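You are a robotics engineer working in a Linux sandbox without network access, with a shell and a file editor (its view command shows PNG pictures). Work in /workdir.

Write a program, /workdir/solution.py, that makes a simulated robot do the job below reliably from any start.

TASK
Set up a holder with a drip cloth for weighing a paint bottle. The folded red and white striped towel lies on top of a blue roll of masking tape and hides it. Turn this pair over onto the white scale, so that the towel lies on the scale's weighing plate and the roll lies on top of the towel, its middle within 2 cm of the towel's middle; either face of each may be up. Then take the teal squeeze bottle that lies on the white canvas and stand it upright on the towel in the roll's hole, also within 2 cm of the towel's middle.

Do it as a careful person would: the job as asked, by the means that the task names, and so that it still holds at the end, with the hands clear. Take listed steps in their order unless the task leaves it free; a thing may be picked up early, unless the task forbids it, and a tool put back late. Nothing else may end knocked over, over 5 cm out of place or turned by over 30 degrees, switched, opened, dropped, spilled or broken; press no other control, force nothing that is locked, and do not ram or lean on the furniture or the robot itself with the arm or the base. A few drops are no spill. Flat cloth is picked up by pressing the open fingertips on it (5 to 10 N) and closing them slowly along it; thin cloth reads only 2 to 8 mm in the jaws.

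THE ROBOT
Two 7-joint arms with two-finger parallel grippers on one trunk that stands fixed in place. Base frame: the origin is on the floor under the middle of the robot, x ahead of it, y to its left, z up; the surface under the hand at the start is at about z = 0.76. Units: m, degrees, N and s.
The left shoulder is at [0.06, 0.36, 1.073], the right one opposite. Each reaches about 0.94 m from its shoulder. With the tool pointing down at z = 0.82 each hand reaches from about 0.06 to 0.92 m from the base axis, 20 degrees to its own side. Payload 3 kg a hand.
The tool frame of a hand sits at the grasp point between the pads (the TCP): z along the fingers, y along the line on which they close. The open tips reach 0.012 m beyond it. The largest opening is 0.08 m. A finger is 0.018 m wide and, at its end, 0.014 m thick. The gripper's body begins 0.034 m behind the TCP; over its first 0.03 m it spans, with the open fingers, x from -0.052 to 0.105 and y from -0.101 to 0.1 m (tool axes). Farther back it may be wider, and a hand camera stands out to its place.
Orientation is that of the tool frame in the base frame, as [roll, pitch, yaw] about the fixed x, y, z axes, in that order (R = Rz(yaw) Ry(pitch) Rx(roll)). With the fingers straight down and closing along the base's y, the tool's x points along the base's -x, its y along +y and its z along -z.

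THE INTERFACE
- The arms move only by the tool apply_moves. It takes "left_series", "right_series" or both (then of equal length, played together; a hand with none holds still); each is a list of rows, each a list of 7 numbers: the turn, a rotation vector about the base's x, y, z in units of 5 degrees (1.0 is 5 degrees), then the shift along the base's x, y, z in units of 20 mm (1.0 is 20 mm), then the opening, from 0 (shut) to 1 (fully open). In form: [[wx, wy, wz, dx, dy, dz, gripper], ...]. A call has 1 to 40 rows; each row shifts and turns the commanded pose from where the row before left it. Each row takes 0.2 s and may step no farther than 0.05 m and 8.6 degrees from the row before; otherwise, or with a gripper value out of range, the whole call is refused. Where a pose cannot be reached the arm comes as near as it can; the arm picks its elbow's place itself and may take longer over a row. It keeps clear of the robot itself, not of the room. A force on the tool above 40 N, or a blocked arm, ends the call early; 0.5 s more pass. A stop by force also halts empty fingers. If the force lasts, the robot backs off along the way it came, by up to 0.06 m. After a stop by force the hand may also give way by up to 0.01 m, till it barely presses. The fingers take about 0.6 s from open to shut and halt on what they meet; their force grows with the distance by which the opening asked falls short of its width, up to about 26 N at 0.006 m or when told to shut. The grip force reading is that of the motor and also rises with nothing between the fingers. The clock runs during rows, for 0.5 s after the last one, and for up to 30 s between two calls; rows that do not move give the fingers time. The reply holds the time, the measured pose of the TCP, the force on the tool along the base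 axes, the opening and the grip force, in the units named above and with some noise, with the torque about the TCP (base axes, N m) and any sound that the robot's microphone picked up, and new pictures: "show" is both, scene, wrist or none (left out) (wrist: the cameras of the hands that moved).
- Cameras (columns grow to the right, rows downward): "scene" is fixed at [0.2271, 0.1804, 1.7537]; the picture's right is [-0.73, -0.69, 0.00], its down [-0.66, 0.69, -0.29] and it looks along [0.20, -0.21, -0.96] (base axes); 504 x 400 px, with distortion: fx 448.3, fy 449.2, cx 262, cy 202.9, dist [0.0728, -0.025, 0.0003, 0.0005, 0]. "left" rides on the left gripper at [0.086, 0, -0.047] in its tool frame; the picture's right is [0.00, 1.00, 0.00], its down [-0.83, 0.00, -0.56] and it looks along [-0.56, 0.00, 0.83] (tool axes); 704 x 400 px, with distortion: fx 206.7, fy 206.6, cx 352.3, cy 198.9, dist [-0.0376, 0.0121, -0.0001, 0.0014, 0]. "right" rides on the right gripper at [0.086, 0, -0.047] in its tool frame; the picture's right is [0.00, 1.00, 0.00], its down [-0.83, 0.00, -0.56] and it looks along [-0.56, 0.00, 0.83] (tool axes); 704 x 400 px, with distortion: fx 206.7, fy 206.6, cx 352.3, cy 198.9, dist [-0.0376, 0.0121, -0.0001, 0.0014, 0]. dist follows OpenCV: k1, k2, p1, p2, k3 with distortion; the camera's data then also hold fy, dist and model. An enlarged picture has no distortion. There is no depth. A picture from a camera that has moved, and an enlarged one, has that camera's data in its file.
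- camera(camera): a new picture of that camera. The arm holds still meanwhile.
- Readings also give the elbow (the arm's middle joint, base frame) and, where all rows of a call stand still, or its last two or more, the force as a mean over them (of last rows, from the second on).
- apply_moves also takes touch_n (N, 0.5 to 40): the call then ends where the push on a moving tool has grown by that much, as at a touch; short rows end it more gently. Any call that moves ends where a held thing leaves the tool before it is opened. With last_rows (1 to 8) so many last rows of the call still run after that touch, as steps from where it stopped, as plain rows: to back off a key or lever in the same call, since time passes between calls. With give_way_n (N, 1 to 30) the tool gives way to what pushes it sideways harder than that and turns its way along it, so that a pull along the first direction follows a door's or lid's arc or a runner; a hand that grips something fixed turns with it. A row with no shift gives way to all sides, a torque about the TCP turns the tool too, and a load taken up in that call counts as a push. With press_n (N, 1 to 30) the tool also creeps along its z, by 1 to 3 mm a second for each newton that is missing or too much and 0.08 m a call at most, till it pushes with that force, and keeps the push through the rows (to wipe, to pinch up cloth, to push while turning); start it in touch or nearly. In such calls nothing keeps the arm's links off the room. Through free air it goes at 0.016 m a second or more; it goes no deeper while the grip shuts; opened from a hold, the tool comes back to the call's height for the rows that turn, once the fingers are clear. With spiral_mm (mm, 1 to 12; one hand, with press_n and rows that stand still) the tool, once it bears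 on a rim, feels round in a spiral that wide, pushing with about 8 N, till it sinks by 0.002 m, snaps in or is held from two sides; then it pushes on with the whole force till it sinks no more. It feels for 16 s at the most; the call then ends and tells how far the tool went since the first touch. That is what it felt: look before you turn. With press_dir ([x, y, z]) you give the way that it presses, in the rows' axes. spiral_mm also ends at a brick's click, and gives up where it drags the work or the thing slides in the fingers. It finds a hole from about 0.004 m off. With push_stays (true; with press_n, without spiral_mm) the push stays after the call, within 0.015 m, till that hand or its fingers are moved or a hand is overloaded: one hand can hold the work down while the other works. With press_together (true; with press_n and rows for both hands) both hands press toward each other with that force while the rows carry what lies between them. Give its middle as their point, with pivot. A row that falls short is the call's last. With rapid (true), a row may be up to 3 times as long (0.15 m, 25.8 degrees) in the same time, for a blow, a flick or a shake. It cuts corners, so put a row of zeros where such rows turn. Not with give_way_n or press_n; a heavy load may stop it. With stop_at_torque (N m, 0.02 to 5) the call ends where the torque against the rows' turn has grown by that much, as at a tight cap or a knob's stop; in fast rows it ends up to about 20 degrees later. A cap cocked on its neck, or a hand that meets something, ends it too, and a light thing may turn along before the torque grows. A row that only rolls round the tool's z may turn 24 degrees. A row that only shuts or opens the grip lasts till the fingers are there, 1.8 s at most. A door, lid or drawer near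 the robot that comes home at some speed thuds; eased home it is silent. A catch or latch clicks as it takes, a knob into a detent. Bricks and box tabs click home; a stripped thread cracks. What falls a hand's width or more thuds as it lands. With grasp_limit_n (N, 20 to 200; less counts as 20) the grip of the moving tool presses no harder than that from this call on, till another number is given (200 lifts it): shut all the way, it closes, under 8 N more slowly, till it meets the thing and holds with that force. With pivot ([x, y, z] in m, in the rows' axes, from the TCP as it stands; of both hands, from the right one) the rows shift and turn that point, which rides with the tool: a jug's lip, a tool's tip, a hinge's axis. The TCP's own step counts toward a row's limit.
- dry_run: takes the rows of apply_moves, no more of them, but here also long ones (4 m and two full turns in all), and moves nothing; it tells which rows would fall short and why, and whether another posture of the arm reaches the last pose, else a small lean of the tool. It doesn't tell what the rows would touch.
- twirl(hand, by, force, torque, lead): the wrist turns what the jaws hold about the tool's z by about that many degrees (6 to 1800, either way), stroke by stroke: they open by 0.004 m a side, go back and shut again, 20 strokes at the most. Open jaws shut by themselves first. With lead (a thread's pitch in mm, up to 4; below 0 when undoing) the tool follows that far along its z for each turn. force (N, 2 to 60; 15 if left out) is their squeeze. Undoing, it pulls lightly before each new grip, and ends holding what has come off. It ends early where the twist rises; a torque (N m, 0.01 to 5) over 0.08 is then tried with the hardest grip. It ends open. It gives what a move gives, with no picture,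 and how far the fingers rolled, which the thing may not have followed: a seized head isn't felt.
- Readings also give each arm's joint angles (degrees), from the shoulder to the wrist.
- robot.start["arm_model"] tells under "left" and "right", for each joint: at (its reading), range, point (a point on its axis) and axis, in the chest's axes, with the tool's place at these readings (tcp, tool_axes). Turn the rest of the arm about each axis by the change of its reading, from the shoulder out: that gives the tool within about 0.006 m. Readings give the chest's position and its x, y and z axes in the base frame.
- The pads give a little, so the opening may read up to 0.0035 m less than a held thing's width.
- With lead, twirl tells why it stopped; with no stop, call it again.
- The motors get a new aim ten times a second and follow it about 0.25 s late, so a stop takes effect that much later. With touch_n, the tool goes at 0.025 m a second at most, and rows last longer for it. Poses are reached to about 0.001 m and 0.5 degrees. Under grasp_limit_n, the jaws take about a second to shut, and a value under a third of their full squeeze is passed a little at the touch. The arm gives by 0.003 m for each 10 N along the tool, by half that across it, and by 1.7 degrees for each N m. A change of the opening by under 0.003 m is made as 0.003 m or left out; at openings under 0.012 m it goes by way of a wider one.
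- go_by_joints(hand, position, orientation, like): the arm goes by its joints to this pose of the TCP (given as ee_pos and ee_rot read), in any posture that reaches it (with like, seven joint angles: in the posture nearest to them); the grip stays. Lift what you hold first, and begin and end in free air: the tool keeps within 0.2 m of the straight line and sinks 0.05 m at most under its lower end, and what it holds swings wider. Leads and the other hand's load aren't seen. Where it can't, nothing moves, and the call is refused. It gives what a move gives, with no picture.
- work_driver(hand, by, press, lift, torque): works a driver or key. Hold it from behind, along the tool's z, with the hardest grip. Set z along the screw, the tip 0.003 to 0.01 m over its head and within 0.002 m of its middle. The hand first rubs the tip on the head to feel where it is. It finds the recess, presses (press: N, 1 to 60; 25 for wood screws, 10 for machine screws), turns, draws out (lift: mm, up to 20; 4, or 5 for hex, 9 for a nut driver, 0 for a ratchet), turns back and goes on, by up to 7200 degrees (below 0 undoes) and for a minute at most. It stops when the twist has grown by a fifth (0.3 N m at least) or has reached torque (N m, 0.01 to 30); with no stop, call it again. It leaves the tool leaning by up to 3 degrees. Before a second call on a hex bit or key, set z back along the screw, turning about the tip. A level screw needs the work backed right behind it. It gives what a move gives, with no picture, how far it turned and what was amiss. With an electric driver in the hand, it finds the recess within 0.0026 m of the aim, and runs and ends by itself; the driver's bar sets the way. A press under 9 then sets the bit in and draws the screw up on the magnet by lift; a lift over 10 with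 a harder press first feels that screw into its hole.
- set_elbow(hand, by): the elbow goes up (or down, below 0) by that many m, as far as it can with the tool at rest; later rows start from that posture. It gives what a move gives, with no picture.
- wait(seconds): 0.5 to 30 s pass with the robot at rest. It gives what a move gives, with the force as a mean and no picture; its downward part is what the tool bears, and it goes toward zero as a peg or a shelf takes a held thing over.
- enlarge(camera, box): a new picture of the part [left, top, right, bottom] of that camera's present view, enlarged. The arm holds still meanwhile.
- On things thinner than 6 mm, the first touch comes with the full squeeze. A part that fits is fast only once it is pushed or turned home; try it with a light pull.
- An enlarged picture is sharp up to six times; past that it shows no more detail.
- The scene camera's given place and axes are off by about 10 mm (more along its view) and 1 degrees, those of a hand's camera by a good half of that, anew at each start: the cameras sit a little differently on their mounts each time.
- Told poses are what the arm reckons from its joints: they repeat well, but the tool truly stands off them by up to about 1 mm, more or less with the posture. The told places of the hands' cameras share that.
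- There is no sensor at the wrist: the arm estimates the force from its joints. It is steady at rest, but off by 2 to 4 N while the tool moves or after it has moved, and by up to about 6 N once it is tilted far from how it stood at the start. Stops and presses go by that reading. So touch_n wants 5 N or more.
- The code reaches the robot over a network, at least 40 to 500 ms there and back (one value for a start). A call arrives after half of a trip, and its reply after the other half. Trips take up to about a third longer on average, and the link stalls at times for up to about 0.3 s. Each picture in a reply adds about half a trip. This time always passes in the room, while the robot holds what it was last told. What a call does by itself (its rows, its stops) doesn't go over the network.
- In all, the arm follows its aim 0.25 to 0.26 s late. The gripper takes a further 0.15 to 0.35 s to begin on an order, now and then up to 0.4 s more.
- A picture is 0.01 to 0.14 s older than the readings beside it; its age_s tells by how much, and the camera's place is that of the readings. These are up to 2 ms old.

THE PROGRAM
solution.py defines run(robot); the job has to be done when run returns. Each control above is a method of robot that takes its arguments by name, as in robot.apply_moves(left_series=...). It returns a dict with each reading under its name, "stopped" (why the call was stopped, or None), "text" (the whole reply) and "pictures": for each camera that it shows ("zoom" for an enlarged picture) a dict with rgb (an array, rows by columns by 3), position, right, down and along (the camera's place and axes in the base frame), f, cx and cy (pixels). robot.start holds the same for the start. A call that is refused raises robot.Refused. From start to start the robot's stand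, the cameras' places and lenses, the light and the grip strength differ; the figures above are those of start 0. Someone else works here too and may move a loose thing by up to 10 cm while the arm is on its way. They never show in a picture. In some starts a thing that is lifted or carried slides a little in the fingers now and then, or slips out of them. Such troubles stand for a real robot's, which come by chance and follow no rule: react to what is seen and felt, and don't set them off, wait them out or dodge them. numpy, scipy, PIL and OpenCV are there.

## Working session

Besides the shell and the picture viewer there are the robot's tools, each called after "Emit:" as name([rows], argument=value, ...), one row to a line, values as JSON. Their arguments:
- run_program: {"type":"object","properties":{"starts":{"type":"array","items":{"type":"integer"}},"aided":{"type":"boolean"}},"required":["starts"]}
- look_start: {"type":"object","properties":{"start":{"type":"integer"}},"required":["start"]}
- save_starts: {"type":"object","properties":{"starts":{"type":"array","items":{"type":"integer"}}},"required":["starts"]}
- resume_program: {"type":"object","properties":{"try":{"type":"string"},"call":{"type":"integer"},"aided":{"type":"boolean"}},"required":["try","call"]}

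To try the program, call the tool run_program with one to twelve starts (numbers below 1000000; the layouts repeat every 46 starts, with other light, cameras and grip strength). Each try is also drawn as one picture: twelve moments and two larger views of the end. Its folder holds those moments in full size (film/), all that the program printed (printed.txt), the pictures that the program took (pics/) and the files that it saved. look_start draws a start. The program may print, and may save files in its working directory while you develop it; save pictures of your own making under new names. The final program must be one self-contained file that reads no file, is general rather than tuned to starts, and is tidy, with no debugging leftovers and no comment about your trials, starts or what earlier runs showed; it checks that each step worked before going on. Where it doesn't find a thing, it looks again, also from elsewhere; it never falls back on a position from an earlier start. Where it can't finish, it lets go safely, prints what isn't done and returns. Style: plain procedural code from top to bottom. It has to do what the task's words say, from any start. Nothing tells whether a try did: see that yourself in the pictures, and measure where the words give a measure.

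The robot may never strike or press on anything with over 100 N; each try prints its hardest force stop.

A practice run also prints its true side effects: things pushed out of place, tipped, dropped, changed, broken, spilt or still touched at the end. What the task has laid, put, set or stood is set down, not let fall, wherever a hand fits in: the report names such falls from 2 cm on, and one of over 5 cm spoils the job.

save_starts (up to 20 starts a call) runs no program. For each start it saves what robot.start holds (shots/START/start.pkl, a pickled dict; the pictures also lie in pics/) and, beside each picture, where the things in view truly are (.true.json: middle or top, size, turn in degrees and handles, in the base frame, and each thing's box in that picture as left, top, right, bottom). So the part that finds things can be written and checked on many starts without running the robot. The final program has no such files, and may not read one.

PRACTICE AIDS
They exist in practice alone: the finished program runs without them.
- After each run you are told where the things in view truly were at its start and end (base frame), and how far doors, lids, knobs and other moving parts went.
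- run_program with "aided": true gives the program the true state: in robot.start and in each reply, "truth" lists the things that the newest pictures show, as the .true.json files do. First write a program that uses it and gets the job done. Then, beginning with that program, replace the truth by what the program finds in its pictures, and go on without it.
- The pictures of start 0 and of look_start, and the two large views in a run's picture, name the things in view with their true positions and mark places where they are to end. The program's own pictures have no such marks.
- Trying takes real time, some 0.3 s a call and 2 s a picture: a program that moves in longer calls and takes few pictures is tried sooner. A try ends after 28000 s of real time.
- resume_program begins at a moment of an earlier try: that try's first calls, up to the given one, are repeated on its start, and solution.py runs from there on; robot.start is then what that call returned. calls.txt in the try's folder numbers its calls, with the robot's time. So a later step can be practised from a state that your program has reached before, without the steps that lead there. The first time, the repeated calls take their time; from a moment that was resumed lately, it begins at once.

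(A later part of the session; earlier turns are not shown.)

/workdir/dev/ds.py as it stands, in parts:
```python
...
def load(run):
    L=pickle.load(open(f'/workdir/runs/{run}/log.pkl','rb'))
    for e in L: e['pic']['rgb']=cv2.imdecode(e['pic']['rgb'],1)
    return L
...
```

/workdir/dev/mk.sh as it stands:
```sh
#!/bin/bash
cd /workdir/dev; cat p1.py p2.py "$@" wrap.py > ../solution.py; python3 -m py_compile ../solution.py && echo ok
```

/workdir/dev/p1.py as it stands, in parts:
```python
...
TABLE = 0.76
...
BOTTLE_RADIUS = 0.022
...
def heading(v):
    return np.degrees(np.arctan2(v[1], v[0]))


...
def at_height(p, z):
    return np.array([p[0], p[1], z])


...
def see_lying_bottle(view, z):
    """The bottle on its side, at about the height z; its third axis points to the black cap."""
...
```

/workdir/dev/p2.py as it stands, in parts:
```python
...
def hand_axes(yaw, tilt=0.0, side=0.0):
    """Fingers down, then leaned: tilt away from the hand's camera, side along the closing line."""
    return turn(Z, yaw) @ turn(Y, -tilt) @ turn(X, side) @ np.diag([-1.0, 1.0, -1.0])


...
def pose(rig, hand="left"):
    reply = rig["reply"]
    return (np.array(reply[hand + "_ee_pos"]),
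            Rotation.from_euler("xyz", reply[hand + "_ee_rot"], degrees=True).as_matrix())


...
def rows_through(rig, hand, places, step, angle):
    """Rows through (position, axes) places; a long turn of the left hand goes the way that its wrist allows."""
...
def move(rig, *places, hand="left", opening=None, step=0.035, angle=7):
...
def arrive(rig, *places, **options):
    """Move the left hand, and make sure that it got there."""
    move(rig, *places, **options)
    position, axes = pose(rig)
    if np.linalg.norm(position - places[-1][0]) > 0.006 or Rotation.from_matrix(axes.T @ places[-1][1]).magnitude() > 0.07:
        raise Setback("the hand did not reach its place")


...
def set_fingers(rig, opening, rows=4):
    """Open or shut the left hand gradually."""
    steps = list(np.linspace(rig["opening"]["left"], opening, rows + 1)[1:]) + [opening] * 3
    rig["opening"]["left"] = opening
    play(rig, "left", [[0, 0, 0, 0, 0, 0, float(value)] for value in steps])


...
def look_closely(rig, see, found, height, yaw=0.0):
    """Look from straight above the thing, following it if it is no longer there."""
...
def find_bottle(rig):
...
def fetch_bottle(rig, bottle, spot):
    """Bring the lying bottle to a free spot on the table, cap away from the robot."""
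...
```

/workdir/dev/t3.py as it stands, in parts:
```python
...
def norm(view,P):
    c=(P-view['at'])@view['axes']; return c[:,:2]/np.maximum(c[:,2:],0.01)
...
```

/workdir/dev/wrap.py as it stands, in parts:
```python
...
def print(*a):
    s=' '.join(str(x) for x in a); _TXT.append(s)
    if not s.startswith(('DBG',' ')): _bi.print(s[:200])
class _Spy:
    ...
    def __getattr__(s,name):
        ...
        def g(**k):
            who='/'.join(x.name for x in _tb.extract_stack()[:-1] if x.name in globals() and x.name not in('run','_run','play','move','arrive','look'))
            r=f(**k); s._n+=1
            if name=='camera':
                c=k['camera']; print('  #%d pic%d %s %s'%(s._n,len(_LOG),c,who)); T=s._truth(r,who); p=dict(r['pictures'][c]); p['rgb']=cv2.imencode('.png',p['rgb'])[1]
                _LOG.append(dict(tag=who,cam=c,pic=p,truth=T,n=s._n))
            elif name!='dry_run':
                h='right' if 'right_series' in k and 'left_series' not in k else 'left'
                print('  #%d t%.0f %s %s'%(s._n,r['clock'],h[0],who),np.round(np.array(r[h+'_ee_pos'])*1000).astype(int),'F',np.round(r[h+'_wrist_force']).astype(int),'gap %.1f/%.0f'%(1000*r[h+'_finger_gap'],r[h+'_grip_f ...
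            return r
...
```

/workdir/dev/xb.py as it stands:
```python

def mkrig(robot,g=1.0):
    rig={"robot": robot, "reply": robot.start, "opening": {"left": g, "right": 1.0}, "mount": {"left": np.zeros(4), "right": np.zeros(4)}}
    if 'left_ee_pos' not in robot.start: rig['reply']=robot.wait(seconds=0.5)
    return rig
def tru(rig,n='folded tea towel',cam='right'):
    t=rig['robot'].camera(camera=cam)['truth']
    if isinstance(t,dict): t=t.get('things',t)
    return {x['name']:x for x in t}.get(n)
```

```bash
cd /workdir/dev; cat > ik.py <<'EOF'
import pickle,numpy as np
from scipy.spatial.transform import Rotation as R
from scipy.optimize import least_squares, minimize
exec(open('p1.py').read()); exec(open('p2.py').read())
S=pickle.load(open('/workdir/shots/0/start.pkl','rb')); M={k:np.array(v) for k,v in S['arm_model']['left'].items()}
lo,hi=M['range'].T
def rod(a,t):
    a=a/np.linalg.norm(a); K=np.array([[0,-a[2],a[1]],[a[2],0,-a[0]],[-a[1],a[0],0]]); t=np.radians(t); return np.eye(3)+np.sin(t)*K+(1-np.cos(t))*K@K
def fk(q,elbow=False):
    Rm=np.eye(3); t=np.zeros(3)
    for i in range(7):
        if i==3: e=Rm@M['point'][3]+t+[0,0,1.073]
        r=rod(M['axis'][i],q[i]-M['at'][i]); p=M['point'][i]
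        t=t+Rm@(p-r@p); Rm=Rm@r
    return (Rm@M['tcp']+t+[0,0,1.073], Rm@M['tool_axes'].T)+((e,) if elbow else ())
def err(q,p,a):
    P,A=fk(q); return np.r_[(P-p)*100,R.from_matrix(A@a.T).as_rotvec()*10]
def best(p,a,q0):
    r=least_squares(lambda q:np.r_[err(q,p,a)*5,np.exp(-(q-lo)/15)*3,np.exp(-(hi-q)/15)*3],q0,max_nfev=60)
    return r.x,np.abs(err(r.x,p,a)).max()
if __name__=='__main__':
    rng=np.random.default_rng(0)
    for tgt in ([0.365,-0.1],[0.3,-0.18],[0.55,-0.15],[0.45,0.0]):
        for yaw in (-190,-210,-230,-250,-270,-290):
            out={}
            for k in range(14):
                q,e=best(np.array([*tgt,0.89]),hand_axes(yaw,-70),rng.uniform(lo+20,hi-20))
                m=min((q-lo).min(),(hi-q).min())
                if e<0.2 and m>0:
                    key=(q[4]>0,q[5]>0,q[6]>-45)
                    if m>out.get(key,(0,))[0]: out[key]=(m,q,fk(q,True)[2])
            print(tgt,yaw,' | '.join('%d %s e%s'%(m,q.round().astype(int).tolist(),e.round(2).tolist()) for m,q,e in sorted(out.values(),key=lambda t:-t[0])[:2]))
EOF
time python3 ik.py
```

```text
[0.365, -0.1] -190 39 [107, 24, -38, 135, -104, 47, -22] e[0.06, 0.17, 1.34] | 11 [-40, -87, 99, 115, -140, -17, 55] e[-0.13, 0.09, 1.08]
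[0.365, -0.1] -210 27 [110, 23, -46, 138, -136, 41, -5] e[0.05, 0.18, 1.34] | 0 [-31, -88, 110, 128, 163, 11, 114] e[-0.17, 0.13, 1.06]
[0.365, -0.1] -230 
[0.365, -0.1] -250 7 [44, 14, 8, 142, 157, 47, 8] e[0.16, 0.24, 1.36]
[0.365, -0.1] -270 39 [-18, 39, 65, 135, 123, 27, -1] e[0.3, 0.36, 1.3] | 9 [-35, 90, 68, 125, -147, 3, -135] e[0.36, 0.48, 1.04]
[0.365, -0.1] -290 41 [2, 27, 42, 133, 92, 48, 26] e[0.26, 0.3, 1.33] | 5 [-17, 73, 57, 108, -144, -28, -131] e[0.38, 0.39, 1.12]
[0.3, -0.18] -190 49 [86, 26, -7, 125, -95, 60, -31] e[0.08, 0.15, 1.32] | 0 [-47, -77, 120, 95, 158, -32, 114] e[-0.1, 0.08, 1.1]
[0.3, -0.18] -210 47 [-44, -46, 115, 127, -116, 22, -3] e[-0.07, 0.13, 1.27] | 12 [-34, -77, 114, 139, 22, -21, -111] e[-0.16, 0.12, 1.11]
[0.3, -0.18] -230 11 [78, 19, -8, 134, -153, 44, -11] e[0.11, 0.19, 1.35]
[0.3, -0.18] -250 
[0.3, -0.18] -270 23 [41, 21, 19, 133, 140, 44, 13] e[0.18, 0.22, 1.34]
[0.3, -0.18] -290 46 [7, 34, 51, 128, 102, 35, 21] e[0.27, 0.27, 1.3]
[0.55, -0.15] -190 53 [81, 40, -33, 106, -110, 32, -27] e[0.15, 0.11, 1.27]
[0.55, -0.15] -210 14 [51, 33, -3, 109, -149, 35, -18] e[0.21, 0.17, 1.29]
[0.55, -0.15] -230 
[0.55, -0.15] -250 29 [13, 39, 32, 107, 135, 28, 11] e[0.3, 0.26, 1.27]
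[0.55, -0.15] -270 60 [19, 38, 22, 106, 101, 42, 35] e[0.29, 0.25, 1.27] | 4 [-5, 78, 54, 75, -142, -28, -118] e[0.38, 0.32, 1.09]
[0.55, -0.15] -290 56 [32, 42, 2, 96, 85, 65, 45] e[0.29, 0.21, 1.25]
[0.45, 0.0] -190 34 [115, 31, -62, 140, -125, 34, -3] e[0.04, 0.15, 1.32] | 12 [152, -55, -105, 149, -148, 88, -51] e[0.34, 0.42, 1.24]
[0.45, 0.0] -210 5 [64, 12, -17, 145, -158, 47, -5] e[0.14, 0.24, 1.36]
[0.45, 0.0] -230 
[0.45, 0.0] -250 28 [-28, 29, 61, 141, 135, 36, -2] e[0.26, 0.38, 1.33] | 5 [-55, 94, 69, 132, -156, 12, -129] e[0.3, 0.57, 1.02]
[0.45, 0.0] -270 35 [5, 18, 24, 139, 105, 54, 23] e[0.23, 0.31, 1.35]
[0.45, 0.0] -290 43 [5, 24, 21, 130, 80, 63, 30] e[0.25, 0.31, 1.33]
real	0m20.476s
user	0m20.361s
sys	0m0.092s
```

```bash
cd /workdir/dev; cat > x6.py <<'EOF'

def dry(rig,*places):
    r=rig['robot'].dry_run(left_series=rows_through(rig,'left',places,0.06,12))
    t=r['text']
    return 'ok' if 'every row' in t else t[t.find('('):][:90]
def run(robot):
    rig=mkrig(robot,0); g=pose(rig)[0]; g[2]=0.784
    print('DBG',rig['reply']['left_joint angles'])
    for tgt in ([0.365,-0.101],[0.30,-0.16],[0.36,-0.2],[0.28,-0.1],[0.36,0.0],[0.46,-0.1]):
        t=np.array([*tgt,0.925]); 
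        for yaw in (-175,-190,-205):
            a=hand_axes(yaw,-70); end=[(t,a),(t-0.056*Z,a),(t-0.046*Z-0.05*a[:,2],a)]
            print('DBG',tgt,yaw,'A',dry(rig,(g+0.1*Z,hand_axes(-180,-10)),(t,hand_axes(yaw,-20)),*end),
               '|B',dry(rig,(g+0.1*Z,hand_axes(-180,-10)),*end),
               '|C',dry(rig,(g+0.078*Z,hand_axes(-185,-25)),(at_height(g,0.925),a),*end))
    t=np.array([0.365,-0.101,0.925]); a=hand_axes(-190,-70)
    for p in ((g+0.1*Z,hand_axes(-180,-10)),(t,hand_axes(-190,-20)),(t,a)):
        move(rig,p,step=0.02,angle=5); print('DBG',rig['reply']['left_joint angles'],rig['reply']['left_elbow'])
EOF
./mk.sh xb.py x6.py
```

```text
ok
```

Emit:
resume_program(try="016_start15", call=59)

```text
start 15: the program ran to its end; ended at 119 s after 57 calls; force stops 0; side effects: teal bottle is still touched; picture: runs/025_start15/film.png
truly, at the start (base frame, m): folded tea towel middle [0.35, 0.15, 0.793], turned -90.0 degrees; white paint scale pan top [0.365, -0.102, 0.778], turned 0.0 degrees; teal paint bottle middle [0.774, 0.092, 0.87], turned -91.0 degrees; dark blue paint bottle middle [0.776, -0.09, 0.87], turned -92.0 degrees; green paint bottle middle [0.773, -0.041, 0.87], turned -91.0 degrees; dark blue paint bottle cap middle [0.833, -0.092, 0.87], turned -92.0 degrees; dark blue paint bottle nozzle middle [0.851, -0.093, 0.87], turned to 0.0 degrees (shut 0.0, open 180.0); cream paint bottle middle [0.774, 0.003, 0.87], turned -91.0 degrees; green paint bottle cap middle [0.83, -0.042, 0.87], turned -91.0 degrees; green paint bottle nozzle middle [0.848, -0.042, 0.87], turned to 0.0 degrees (shut 0.0, open 180.0); cream paint bottle cap middle [0.831, 0.002, 0.87], turned -91.0 degrees; cream paint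 bottle nozzle middle [0.85, 0.002, 0.87], turned to 0.0 degrees (shut 0.0, open 180.0); canvas middle [0.85, 0.0, 0.83], turned -90.0 degrees; stand cup middle [0.738, -0.425, 0.786], turned -10.0 degrees; white paint scale tare button middle [0.414, -0.199, 0.779], slid to -0.0 (shut 0.0, open 0.002); teal paint bottle cap middle [0.831, 0.091, 0.87], turned -91.0 degrees
truly, at the end (base frame, m): folded tea towel middle [0.368, -0.101, 0.786], turned -92.0 degrees; masking tape middle [0.365, -0.101, 0.807], turned -91.0 degrees; teal paint bottle middle [0.367, -0.1, 0.909], turned -100.0 degrees; teal paint bottle cap middle [0.372, -0.101, 0.966], turned -100.0 degrees; teal paint bottle nozzle middle [0.374, -0.101, 0.984], turned to 0.0 degrees (shut 0.0, open 180.0); white paint scale middle [0.365, -0.12, 0.769], turned 0.0 degrees; white paint scale tare button middle [0.414, -0.199, 0.779], slid to -0.0 (shut 0.0, open 0.002); dark blue paint bottle middle [0.776, -0.09, 0.87], turned -92.0 degrees; green paint bottle middle [0.773, -0.041, 0.87], turned -91.0 degrees; cream paint bottle middle [0.774, 0.003, 0.87], turned -91.0 degrees; paint cup middle [0.66, -0.575, 0.816], turned -70.0 degrees; stand cup middle [0.738, -0.425, 0.786], turned -10.0 degrees
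truly, parts that move: dark blue paint bottle nozzle turns from 0 (shut) to 180 (open) degrees: 0 at the start, 0 to 0 on the way, 0 at the end; green paint bottle nozzle turns from 0 (shut) to 180 (open) degrees: 0 at the start, 0 to 0 on the way, 0 at the end; cream paint bottle nozzle turns from 0 (shut) to 180 (open) degrees: 0 at the start, 0 to 0 on the way, 0 at the end; white paint scale tare button slides from 0 (shut) to 2 (open) mm: -0 at the start, -0 to -0 on the way, -0 at the end; teal paint bottle nozzle turns from 0 (shut) to 180 (open) degrees: 0 at the start, 0 to 0 on the way, 0 at the end
```

```bash
cd /workdir; cut -c1-330 runs/025_start15/log.txt
```

```text
DBG [148.3, -44.1, -122.5, 122.5, -34.3, 56.9, -131.1]
DBG [0.365, -0.101] -175 A (row 9: joint 1 at its end (1 is at the shoulder); short by 0.002 m and 9.0 degrees; anoth |B (row 8: joint 1 at its end (1 is at the shoulder); short by 0.007 m and 2.0 degrees; anoth |C (row 12: joint 1, 2, 5 at its end (1 is at the shoulder); short by 0.008 m and 0.0 degrees
DBG [0.365, -0.101] -190 A (row 13: joint 1, 2, 5 at its end (1 is at the shoulder); short by 0.002 m and 5.0 degrees |B (row 9: joint 1, 5 at its end (1 is at the shoulder); short by 0.008 m and 2.0 degrees; an |C (row 13: joint 1, 5 at its end (1 is at the shoulder); short by 0.01 m and 0.0 degrees; an
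DBG [0.365, -0.101] -205 A ok |B ok |C (row 9: joint 5 at its end (1 is at the shoulder); short by 0.007 m and 6.0 degrees; anoth
DBG [0.3, -0.16] -175 A (row 8: joint 1 at its end (1 is at the shoulder); short by 0.018 m and 1.0 degrees; anoth |B (row 7: joint 1 at its end (1 is at the shoulder); short by 0.006 m and 1.0 degrees; anoth |C (row 12: joint 1, 2, 5 at its end (1 is at the shoulder); short by 0.028 m and 0.0 degrees
DBG [0.3, -0.16] -190 A (row 8: joint 1 at its end (1 is at the shoulder); short by 0.003 m and 0.0 degrees; anoth |B (row 8: joint 1, 2 at its end (1 is at the shoulder); short by 0.029 m and 5.0 degrees; an |C (row 13: joint 1, 5 at its end (1 is at the shoulder); short by 0.036 m and 0.0 degrees; a
DBG [0.3, -0.16] -205 A (row 9: joint 1 at its end (1 is at the shoulder); short by 0.046 m and 3.0 degrees; anoth |B (row 9: joint 1, 2, 5 at its end (1 is at the shoulder); short by 0.041 m and 7.0 degrees; |C (row 9: joint 5 at its end (1 is at the shoulder); short by 0.007 m and 6.0 degrees; anoth
DBG [0.36, -0.2] -175 A (row 8: joint 1 at its end (1 is at the shoulder); short by 0.044 m and 1.0 degrees; anoth |B (row 7: joint 1 at its end (1 is at the shoulder); short by 0.015 m and 3.0 degrees; anoth |C (row 12: joint 1, 5 at its end (1 is at the shoulder); short by 0.034 m and 0.0 degrees; a
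DBG [0.36, -0.2] -190 A (row 8: joint 1 at its end (1 is at the shoulder); short by 0.031 m and 1.0 degrees; anoth |B (row 8: joint 1, 2 at its end (1 is at the shoulder); short by 0.039 m and 6.0 degrees; an |C (row 13: joint 1, 5 at its end (1 is at the shoulder); short by 0.043 m and 0.0 degrees; a
DBG [0.36, -0.2] -205 A (row 8: joint 1 at its end (1 is at the shoulder); short by 0.017 m and 1.0 degrees; anoth |B (row 9: joint 1, 2 at its end (1 is at the shoulder); short by 0.053 m and 9.0 degrees; an |C (row 9: joint 5 at its end (1 is at the shoulder); short by 0.007 m and 6.0 degrees; anoth
DBG [0.28, -0.1] -175 A (row 9: joint 1 at its end (1 is at the shoulder); short by 0.019 m and 1.0 degrees; anoth |B (row 8: joint 1 at its end (1 is at the shoulder); short by 0.034 m and 6.0 degrees; anoth |C (row 13: joint 1, 2, 5 at its end (1 is at the shoulder); short by 0.052 m and 1.0 degrees
DBG [0.28, -0.1] -190 A (row 10: joint 1 at its end (1 is at the shoulder); short by 0.001 m and 9.0 degrees; anot |B (row 9: joint 1, 2 at its end (1 is at the shoulder); short by 0.049 m and 9.0 degrees; an |C (row 14: joint 1, 5 at its end (1 is at the shoulder); short by 0.055 m and 0.0 degrees; a
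DBG [0.28, -0.1] -205 A (row 15: joint 1, 5 at its end (1 is at the shoulder); short by 0.052 m and 2.0 degrees; a |B (row 9: joint 1, 5 at its end (1 is at the shoulder); short by 0.005 m and 1.0 degrees; an |C (row 9: joint 5 at its end (1 is at the shoulder); short by 0.007 m and 6.0 degrees; anoth
DBG [0.36, 0.0] -175 A ok |B (row 11: joint 1, 2, 5 at its end (1 is at the shoulder); short by 0.015 m and 0.0 degrees |C (row 14: joint 1, 2, 5 at its end (1 is at the shoulder); short by 0.015 m and 0.0 degrees
DBG [0.36, 0.0] -190 A ok |B ok |C ok
DBG [0.36, 0.0] -205 A ok |B ok |C (row 9: joint 5 at its end (1 is at the shoulder); short by 0.007 m and 6.0 degrees; anoth
DBG [0.46, -0.1] -175 A (row 9: joint 1 at its end (1 is at the shoulder); short by 0.002 m and 6.0 degrees; anoth |B (row 9: joint 1, 2, 5 at its end (1 is at the shoulder); short by 0.019 m and 5.0 degrees; |C (row 12: joint 1, 5 at its end (1 is at the shoulder); short by 0.025 m and 0.0 degrees; a
DBG [0.46, -0.1] -190 A ok |B ok |C ok
DBG [0.46, -0.1] -205 A ok |B ok |C (row 9: joint 5 at its end (1 is at the shoulder); short by 0.007 m and 6.0 degrees; anoth
  #55 t113 l  [498 128 884] F [-1  2 -2] gap 43.6/40 
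DBG [140.7, -20.1, -116.0, 140.5, -48.1, 29.9, -116.0] [0.2169, 0.3929, 1.3571]
  #56 t117 l  [ 365 -100  925] F [ 0  2 -4] gap 43.6/40 
DBG [163.6, -39.9, -101.1, 129.5, -75.9, 54.7, -80.2] [0.289, 0.3429, 1.3051]
  #57 t119 l  [ 366 -100  924] F [-2 -1 -2] gap 43.6/40 
DBG [163.9, -98.8, -96.1, 144.9, -163.3, 117.6, -80.6] [0.3809, 0.367, 1.016]
```

```bash
cd /workdir/dev; sed -i "s/\*(\[r\[h+'_joint angles'\]\] if who.endswith('bottle') else \[\]))/'q',np.round(r[h+'_joint angles']).astype(int).tolist())/" wrap.py; sed -i "s/(r\['stopped'\] or '')\[:90\]/(r['stopped'] or '')[:75]/" wrap.py; cat > x6.py <<'EOF'

def dry(rig,*places):
    r=rig['robot'].dry_run(left_series=rows_through(rig,'left',places,0.06,12))
    t=r['text']
    return 'ok' if 'every row' in t else t[t.find('(')+1:].replace(' at its end (1 is at the shoulder)','')[:50]
def byj(rig,p,a,like):
    rig['reply']=rig['robot'].go_by_joints(hand='left',position=list(map(float,p)),orientation=Rotation.from_matrix(a).as_euler('xyz',degrees=True).tolist(),like=like)
def run(robot):
    rig=mkrig(robot,1); print('DBG',rig['reply']['left_joint angles'])
    move(rig,(np.array([0.55,0.1,1.05]),hand_axes(0)))
    byj(rig,[0.71,0.1,1.08],hand_axes(-180,-40),[25,25,0,100,0,30,-155])
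    bottle=find_bottle(rig); spot=np.array([0.475,0.128,0.778])
    bottle=fetch_bottle(rig,bottle,spot)
    bottle = look_closely(rig, lambda v:see_lying_bottle(v,0.782), bottle, 0.19, -180)
    along = bottle["axes"][:, 2]
    middle = at_height(bottle["middle"], TABLE + BOTTLE_RADIUS)
    g, axes = middle + 0.014 * along + 0.002 * Z, hand_axes(heading(along) - 180, 20)
    arrive(rig, (g + 0.012 * along + 0.05 * Z, axes), opening=0.9)
    arrive(rig, (g, axes), step=0.015)
    set_fingers(rig, 0, rows=2)
    move(rig, (g + 0.035 * Z, axes), step=0.015)
    for tgt in ([0.365,-0.101],[0.30,-0.16],[0.36,-0.2],[0.28,-0.1],[0.36,0.0],[0.46,-0.1],[0.55,-0.15]):
        t=np.array([*tgt,0.925]); 
        for yaw in (-175,-190,-205):
            a=hand_axes(yaw,-70); end=[(t,a),(t-0.056*Z,a),(t-0.046*Z-0.05*a[:,2],a)]
            print('DBG',tgt,yaw,'A',dry(rig,(g+0.1*Z,hand_axes(-180,-10)),(t,hand_axes(yaw,-20)),*end),
               '|B',dry(rig,(g+0.1*Z,hand_axes(-180,-10)),*end),
               '|C',dry(rig,(g+0.078*Z,hand_axes(-185,-25)),(at_height(g,0.925),a),*end))
    t=np.array([0.365,-0.101,0.925]); a=hand_axes(-190,-70)
    for p in ((g+0.1*Z,hand_axes(-180,-10)),(t,hand_axes(-190,-20)),(t,a)):
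        move(rig,p,step=0.02,angle=5); print('DBG',rig['reply']['left_elbow'])
EOF
./mk.sh xb.py x6.py
```

```text
ok
```

Emit:
resume_program(try="016_start15", call=41)

```text
start 15: the program ran to its end; ended at 89 s after 10 calls; force stops 0; side effects: teal bottle is still touched; picture: runs/026_start15/film.png
truly, at the start (base frame, m): folded tea towel middle [0.35, 0.15, 0.793], turned -90.0 degrees; white paint scale pan top [0.365, -0.102, 0.778], turned 0.0 degrees; teal paint bottle middle [0.774, 0.092, 0.87], turned -91.0 degrees; dark blue paint bottle middle [0.776, -0.09, 0.87], turned -92.0 degrees; green paint bottle middle [0.773, -0.041, 0.87], turned -91.0 degrees; dark blue paint bottle cap middle [0.833, -0.092, 0.87], turned -92.0 degrees; dark blue paint bottle nozzle middle [0.851, -0.093, 0.87], turned to 0.0 degrees (shut 0.0, open 180.0); cream paint bottle middle [0.774, 0.003, 0.87], turned -91.0 degrees; green paint bottle cap middle [0.83, -0.042, 0.87], turned -91.0 degrees; green paint bottle nozzle middle [0.848, -0.042, 0.87], turned to 0.0 degrees (shut 0.0, open 180.0); cream paint bottle cap middle [0.831, 0.002, 0.87], turned -91.0 degrees; cream paint bottle nozzle middle [0.85, 0.002, 0.87], turned to 0.0 degrees (shut 0.0, open 180.0); canvas middle [0.85, 0.0, 0.83], turned -90.0 degrees; stand cup middle [0.738, -0.425, 0.786], turned -10.0 degrees; white paint scale tare button middle [0.414, -0.199, 0.779], slid to -0.0 (shut 0.0, open 0.002); teal paint bottle cap middle [0.831, 0.091, 0.87], turned -91.0 degrees
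truly, at the end (base frame, m): folded tea towel middle [0.368, -0.101, 0.786], turned -92.0 degrees; white paint scale pan top [0.365, -0.102, 0.778], turned 0.0 degrees; masking tape middle [0.365, -0.101, 0.807], turned -91.0 degrees; teal paint bottle middle [0.773, 0.095, 0.869], turned -91.0 degrees; teal paint bottle cap middle [0.83, 0.094, 0.869], turned -91.0 degrees; teal paint bottle nozzle middle [0.849, 0.094, 0.869], turned to 0.0 degrees (shut 0.0, open 180.0); cream paint bottle middle [0.774, 0.003, 0.869], turned -91.0 degrees; cream paint bottle cap middle [0.831, 0.002, 0.869], turned -91.0 degrees; cream paint bottle nozzle middle [0.849, 0.002, 0.869], turned to 0.0 degrees (shut 0.0, open 180.0); green paint bottle middle [0.773, -0.041, 0.869], turned -91.0 degrees; canvas middle [0.85, 0.0, 0.829], turned -90.0 degrees; green paint bottle cap middle [0.83, -0.042, 0.869], turned -91.0 degrees; green paint bottle nozzle middle [0.848, -0.043, 0.869], turned to 0.0 degrees (shut 0.0, open 180.0); dark blue paint bottle middle [0.776, -0.09, 0.869], turned -92.0 degrees; dark blue paint bottle cap middle [0.832, -0.092, 0.869], turned -92.0 degrees; dark blue paint bottle nozzle middle [0.851, -0.093, 0.869], turned to 0.0 degrees (shut 0.0, open 180.0)
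truly, parts that move: dark blue paint bottle nozzle turns from 0 (shut) to 180 (open) degrees: 0 at the start, 0 to 0 on the way, 0 at the end; green paint bottle nozzle turns from 0 (shut) to 180 (open) degrees: 0 at the start, 0 to 0 on the way, 0 at the end; cream paint bottle nozzle turns from 0 (shut) to 180 (open) degrees: 0 at the start, 0 to 0 on the way, 0 at the end; white paint scale tare button slides from 0 (shut) to 2 (open) mm: -0 at the start, -0 to -0 on the way, -0 at the end; teal paint bottle nozzle turns from 0 (shut) to 180 (open) degrees: 0 at the start, 0 to 0 on the way, 0 at the end
```

```bash
cd /workdir; cut -c1-250 runs/026_start15/log.txt
```

```text
DBG [52.9, 17.8, -8.3, 104.2, 20.3, 77.5, 36.6]
  #1 t75 l  [ 550  101 1050] F [ 1  1 -2] gap 79.6/0  q [44, 2, -17, 119, 1, 59, 28]
  #2 t80 l byj [ 710  100 1080] F [-1  2 -2] gap 79.6/0  q [38, 14, -18, 113, -33, 19, -129]
  #3 t81 l find_bottle/search/look_down [ 715  101 1078] F [-2  2 -1] gap 79.6/0  q [38, 14, -17, 112, -32, 19, -131]
  #4 pic0 left find_bottle/search/look_down
DBG dry every row is in reach
  #6 t83 l fetch_bottle [730  95 944] F [ 0  0 -1] gap 67.5/0  q [33, 29, -12, 108, -18, 17, -141]
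  #7 pic1 left fetch_bottle
  #8 t86 l fetch_bottle [769  95 877] F [ 1  2 -1] gap 67.5/0  q [29, 42, -10, 98, -18, 13, -142]
  #9 t88 l fetch_bottle/set_fingers [769  95 877] F [ 0  2 -1] gap 43.6/40  q [29, 42, -10, 98, -18, 13, -142]
  #10 t89 l fetch_bottle [768  96 896] F [0 2 1] gap 33.9/1 stopped in row 3 (left hand): the held thing left the tool; the commanded p q [28, 39, -9, 98, -18, 16, -142]
 arm was stopped: %s" % (hand, stopped))
<run_path>.Setback: the left arm was stopped: stopped in row 3 (left hand): the held thing left the tool; the commanded pose is now the measured one

Traceback (most recent call last):
  File "solution.py", line 794, in run
    try: _run(_Spy(robot))
         ~~~~^^^^^^^^^^^^^
  File "solution.py", line 736, in run
    bottle=fetch_bottle(rig,bottle,spot)
  File "solution.py", line 630, in fetch_bottle
    move(rig, (lifted, axes), step=0.01)
    ~~~~^^^^^^^^^^^^^^^^^^^^^^^^^^^^^^^^
  File "solution.py", line 355, in move
    raise Setback("the %s arm was stopped: %s" % (hand, stopped))
<run_path>.Setback: the left arm was stopped: stopped in row 3 (left hand): the held thing left the tool; the commanded pose is now the measured one
```

```bash
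cd /workdir/dev; sed -i 's/    move(rig,(np.array(\[0.55,0.1,1.05\]),hand_axes(0)))/    calibrate(rig,"left",[(0.46,0.16)])/' x6.py; ./mk.sh xb.py x6.py
```

```text
ok
```

Emit:
resume_program(try="016_start15", call=41)

```text
start 15: the program ran to its end; ended at 125 s after 87 calls; force stops 0; side effects: teal bottle is still touched; picture: runs/027_start15/film.png
truly, at the start (base frame, m): folded tea towel middle [0.35, 0.15, 0.793], turned -90.0 degrees; white paint scale pan top [0.365, -0.102, 0.778], turned 0.0 degrees; teal paint bottle middle [0.774, 0.092, 0.87], turned -91.0 degrees; dark blue paint bottle middle [0.776, -0.09, 0.87], turned -92.0 degrees; green paint bottle middle [0.773, -0.041, 0.87], turned -91.0 degrees; dark blue paint bottle cap middle [0.833, -0.092, 0.87], turned -92.0 degrees; dark blue paint bottle nozzle middle [0.851, -0.093, 0.87], turned to 0.0 degrees (shut 0.0, open 180.0); cream paint bottle middle [0.774, 0.003, 0.87], turned -91.0 degrees; green paint bottle cap middle [0.83, -0.042, 0.87], turned -91.0 degrees; green paint bottle nozzle middle [0.848, -0.042, 0.87], turned to 0.0 degrees (shut 0.0, open 180.0); cream paint bottle cap middle [0.831, 0.002, 0.87], turned -91.0 degrees; cream paint bottle nozzle middle [0.85, 0.002, 0.87], turned to 0.0 degrees (shut 0.0, open 180.0); canvas middle [0.85, 0.0, 0.83], turned -90.0 degrees; stand cup middle [0.738, -0.425, 0.786], turned -10.0 degrees; white paint scale tare button middle [0.414, -0.199, 0.779], slid to -0.0 (shut 0.0, open 0.002); teal paint bottle cap middle [0.831, 0.091, 0.87], turned -91.0 degrees
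truly, at the end (base frame, m): folded tea towel middle [0.368, -0.101, 0.786], turned -92.0 degrees; white paint scale pan top [0.365, -0.102, 0.778], turned 0.0 degrees; masking tape middle [0.365, -0.101, 0.807], turned -91.0 degrees; teal paint bottle middle [0.367, -0.102, 0.904], turned -99.0 degrees; teal paint bottle cap middle [0.369, -0.103, 0.961], turned -99.0 degrees; teal paint bottle nozzle middle [0.369, -0.103, 0.979], turned to 0.0 degrees (shut 0.0, open 180.0); white paint scale middle [0.365, -0.12, 0.769], turned 0.0 degrees; white paint scale tare button middle [0.414, -0.199, 0.779], slid to -0.0 (shut 0.0, open 0.002); dark blue paint bottle middle [0.776, -0.09, 0.87], turned -92.0 degrees; green paint bottle middle [0.773, -0.041, 0.87], turned -91.0 degrees; cream paint bottle middle [0.774, 0.003, 0.87], turned -91.0 degrees; paint cup middle [0.66, -0.575, 0.816], turned -70.0 degrees; stand cup middle [0.738, -0.425, 0.786], turned -10.0 degrees
truly, parts that move: dark blue paint bottle nozzle turns from 0 (shut) to 180 (open) degrees: 0 at the start, 0 to 0 on the way, 0 at the end; green paint bottle nozzle turns from 0 (shut) to 180 (open) degrees: 0 at the start, 0 to 0 on the way, 0 at the end; cream paint bottle nozzle turns from 0 (shut) to 180 (open) degrees: 0 at the start, 0 to 0 on the way, 0 at the end; white paint scale tare button slides from 0 (shut) to 2 (open) mm: -0 at the start, -0 to -0 on the way, -0 at the end; teal paint bottle nozzle turns from 0 (shut) to 180 (open) degrees: 0 at the start, 0 to 0 on the way, 0 at the end
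```

```bash
cd /workdir; cut -c1-250 runs/027_start15/log.txt
```

```text
DBG [52.9, 17.8, -8.3, 104.2, 20.3, 77.5, 36.6]
  #1 t76 l calibrate [ 511  160 1016] F [ 2  1 -1] gap 79.6/0  q [40, 12, -22, 110, 13, 88, 14]
  #2 pic0 left calibrate
  #3 t80 l byj [ 710  100 1080] F [ 0  2 -2] gap 79.6/0  q [38, 14, -17, 113, -33, 19, -130]
  #4 t81 l find_bottle/search/look_down [ 715  100 1079] F [-1  1 -1] gap 79.6/0  q [37, 14, -16, 112, -31, 19, -131]
  #5 pic1 left find_bottle/search/look_down
DBG dry every row is in reach
  #7 t83 l fetch_bottle [723  94 939] F [ 0 -1 -1] gap 67.5/0  q [33, 29, -13, 109, -20, 15, -139]
  #8 pic2 left fetch_bottle
  #9 t86 l fetch_bottle [761  93 870] F [0 2 0] gap 67.5/0  q [29, 41, -10, 99, -19, 12, -140]
  #10 t88 l fetch_bottle/set_fingers [761  93 870] F [0 2 0] gap 43.8/40  q [29, 41, -10, 99, -19, 12, -140]
  #11 t89 l fetch_bottle [762  94 890] F [ 0  2 -3] gap 43.8/40  q [29, 39, -10, 100, -19, 14, -141]
  #12 t92 l fetch_bottle [475 129 808] F [ 0  1 -2] gap 43.8/40  q [87, 37, -57, 151, -32, -21, -105]
  #13 t99 l fetch_bottle/feel_down [475 128 783] F [0 0 0] gap 43.8/40 stopped in row 28 (left hand): the force on the tool changed by as much as  q [85, 43, -54, 149, -30, -24, -103]
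  #14 t101 l fetch_bottle/set_fingers [475 128 783] F [0 0 0] gap 67.8/0  q [85, 43, -54, 149, -30, -24, -103]
  #15 t102 l fetch_bottle [474 128 833] F [ 0  1 -1] gap 67.8/0  q [91, 32, -61, 153, -33, -17, -106]
  #16 t104 l look_closely/look_down [418 128 893] F [ 0  1 -1] gap 79.6/0  q [135, 13, -103, 161, -38, 1, -109]
  #17 pic3 left look_closely/look_down
  #18 t106 l  [514 129 833] F [ 1  2 -1] gap 71.7/0  q [58, 30, -34, 120, 29, 58, -176]
  #19 t108 l  [503 129 784] F [0 3 0] gap 71.7/0  q [58, 34, -32, 121, 34, 53, -179]
  #20 t110 l set_fingers [503 129 784] F [ 0  3 -1] gap 43.6/41  q [58, 34, -32, 121, 34, 52, -179]
  #21 t111 l  [502 129 820] F [ 2  2 -3] gap 43.6/40  q [60, 30, -35, 122, 31, 56, -176]
DBG [0.365, -0.101] -175 A ok |B ok |C ok
DBG [0.365, -0.101] -190 A ok |B ok |C ok
DBG [0.365, -0.101] -205 A ok |B ok |C row 9: joint 5; short by 0.007 m and 6.0 degrees; 
DBG [0.3, -0.16] -175 A ok |B ok |C ok
DBG [0.3, -0.16] -190 A ok |B ok |C ok
DBG [0.3, -0.16] -205 A ok |B ok |C row 9: joint 5; short by 0.007 m and 6.0 degrees; 
DBG [0.36, -0.2] -175 A ok |B ok |C ok
DBG [0.36, -0.2] -190 A ok |B ok |C ok
DBG [0.36, -0.2] -205 A ok |B ok |C row 9: joint 5; short by 0.007 m and 6.0 degrees; 
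DBG [0.28, -0.1] -175 A ok |B ok |C ok
DBG [0.28, -0.1] -190 A ok |B ok |C ok
DBG [0.28, -0.1] -205 A ok |B ok |C row 9: joint 5; short by 0.007 m and 6.0 degrees; 
DBG [0.36, 0.0] -175 A ok |B ok |C ok
DBG [0.36, 0.0] -190 A ok |B ok |C ok
DBG [0.36, 0.0] -205 A ok |B ok |C row 9: joint 5; short by 0.007 m and 6.0 degrees; 
DBG [0.46, -0.1] -175 A ok |B ok |C ok
DBG [0.46, -0.1] -190 A ok |B ok |C ok
DBG [0.46, -0.1] -205 A ok |B ok |C row 9: joint 5; short by 0.007 m and 6.0 degrees; 
DBG [0.55, -0.15] -175 A ok |B ok |C ok
DBG [0.55, -0.15] -190 A ok |B ok |C ok
DBG [0.55, -0.15] -205 A ok |B ok |C row 9: joint 5; short by 0.007 m and 6.0 degrees; 
  #85 t118 l  [502 129 884] F [-1  0 -2] gap 43.6/40  q [80, 13, -50, 143, 14, 20, -161]
DBG [0.1418, 0.249, 1.369]
  #86 t121 l  [ 365 -101  926] F [-2  2  0] gap 43.6/39  q [116, 17, -57, 136, -5, 23, -124]
DBG [0.063, 0.2078, 1.362]
  #87 t125 l  [ 365 -102  926] F [-2  1 -3] gap 43.6/39  q [118, 21, -51, 136, -101, 44, -27]
DBG [0.0401, 0.188, 1.3502]
```

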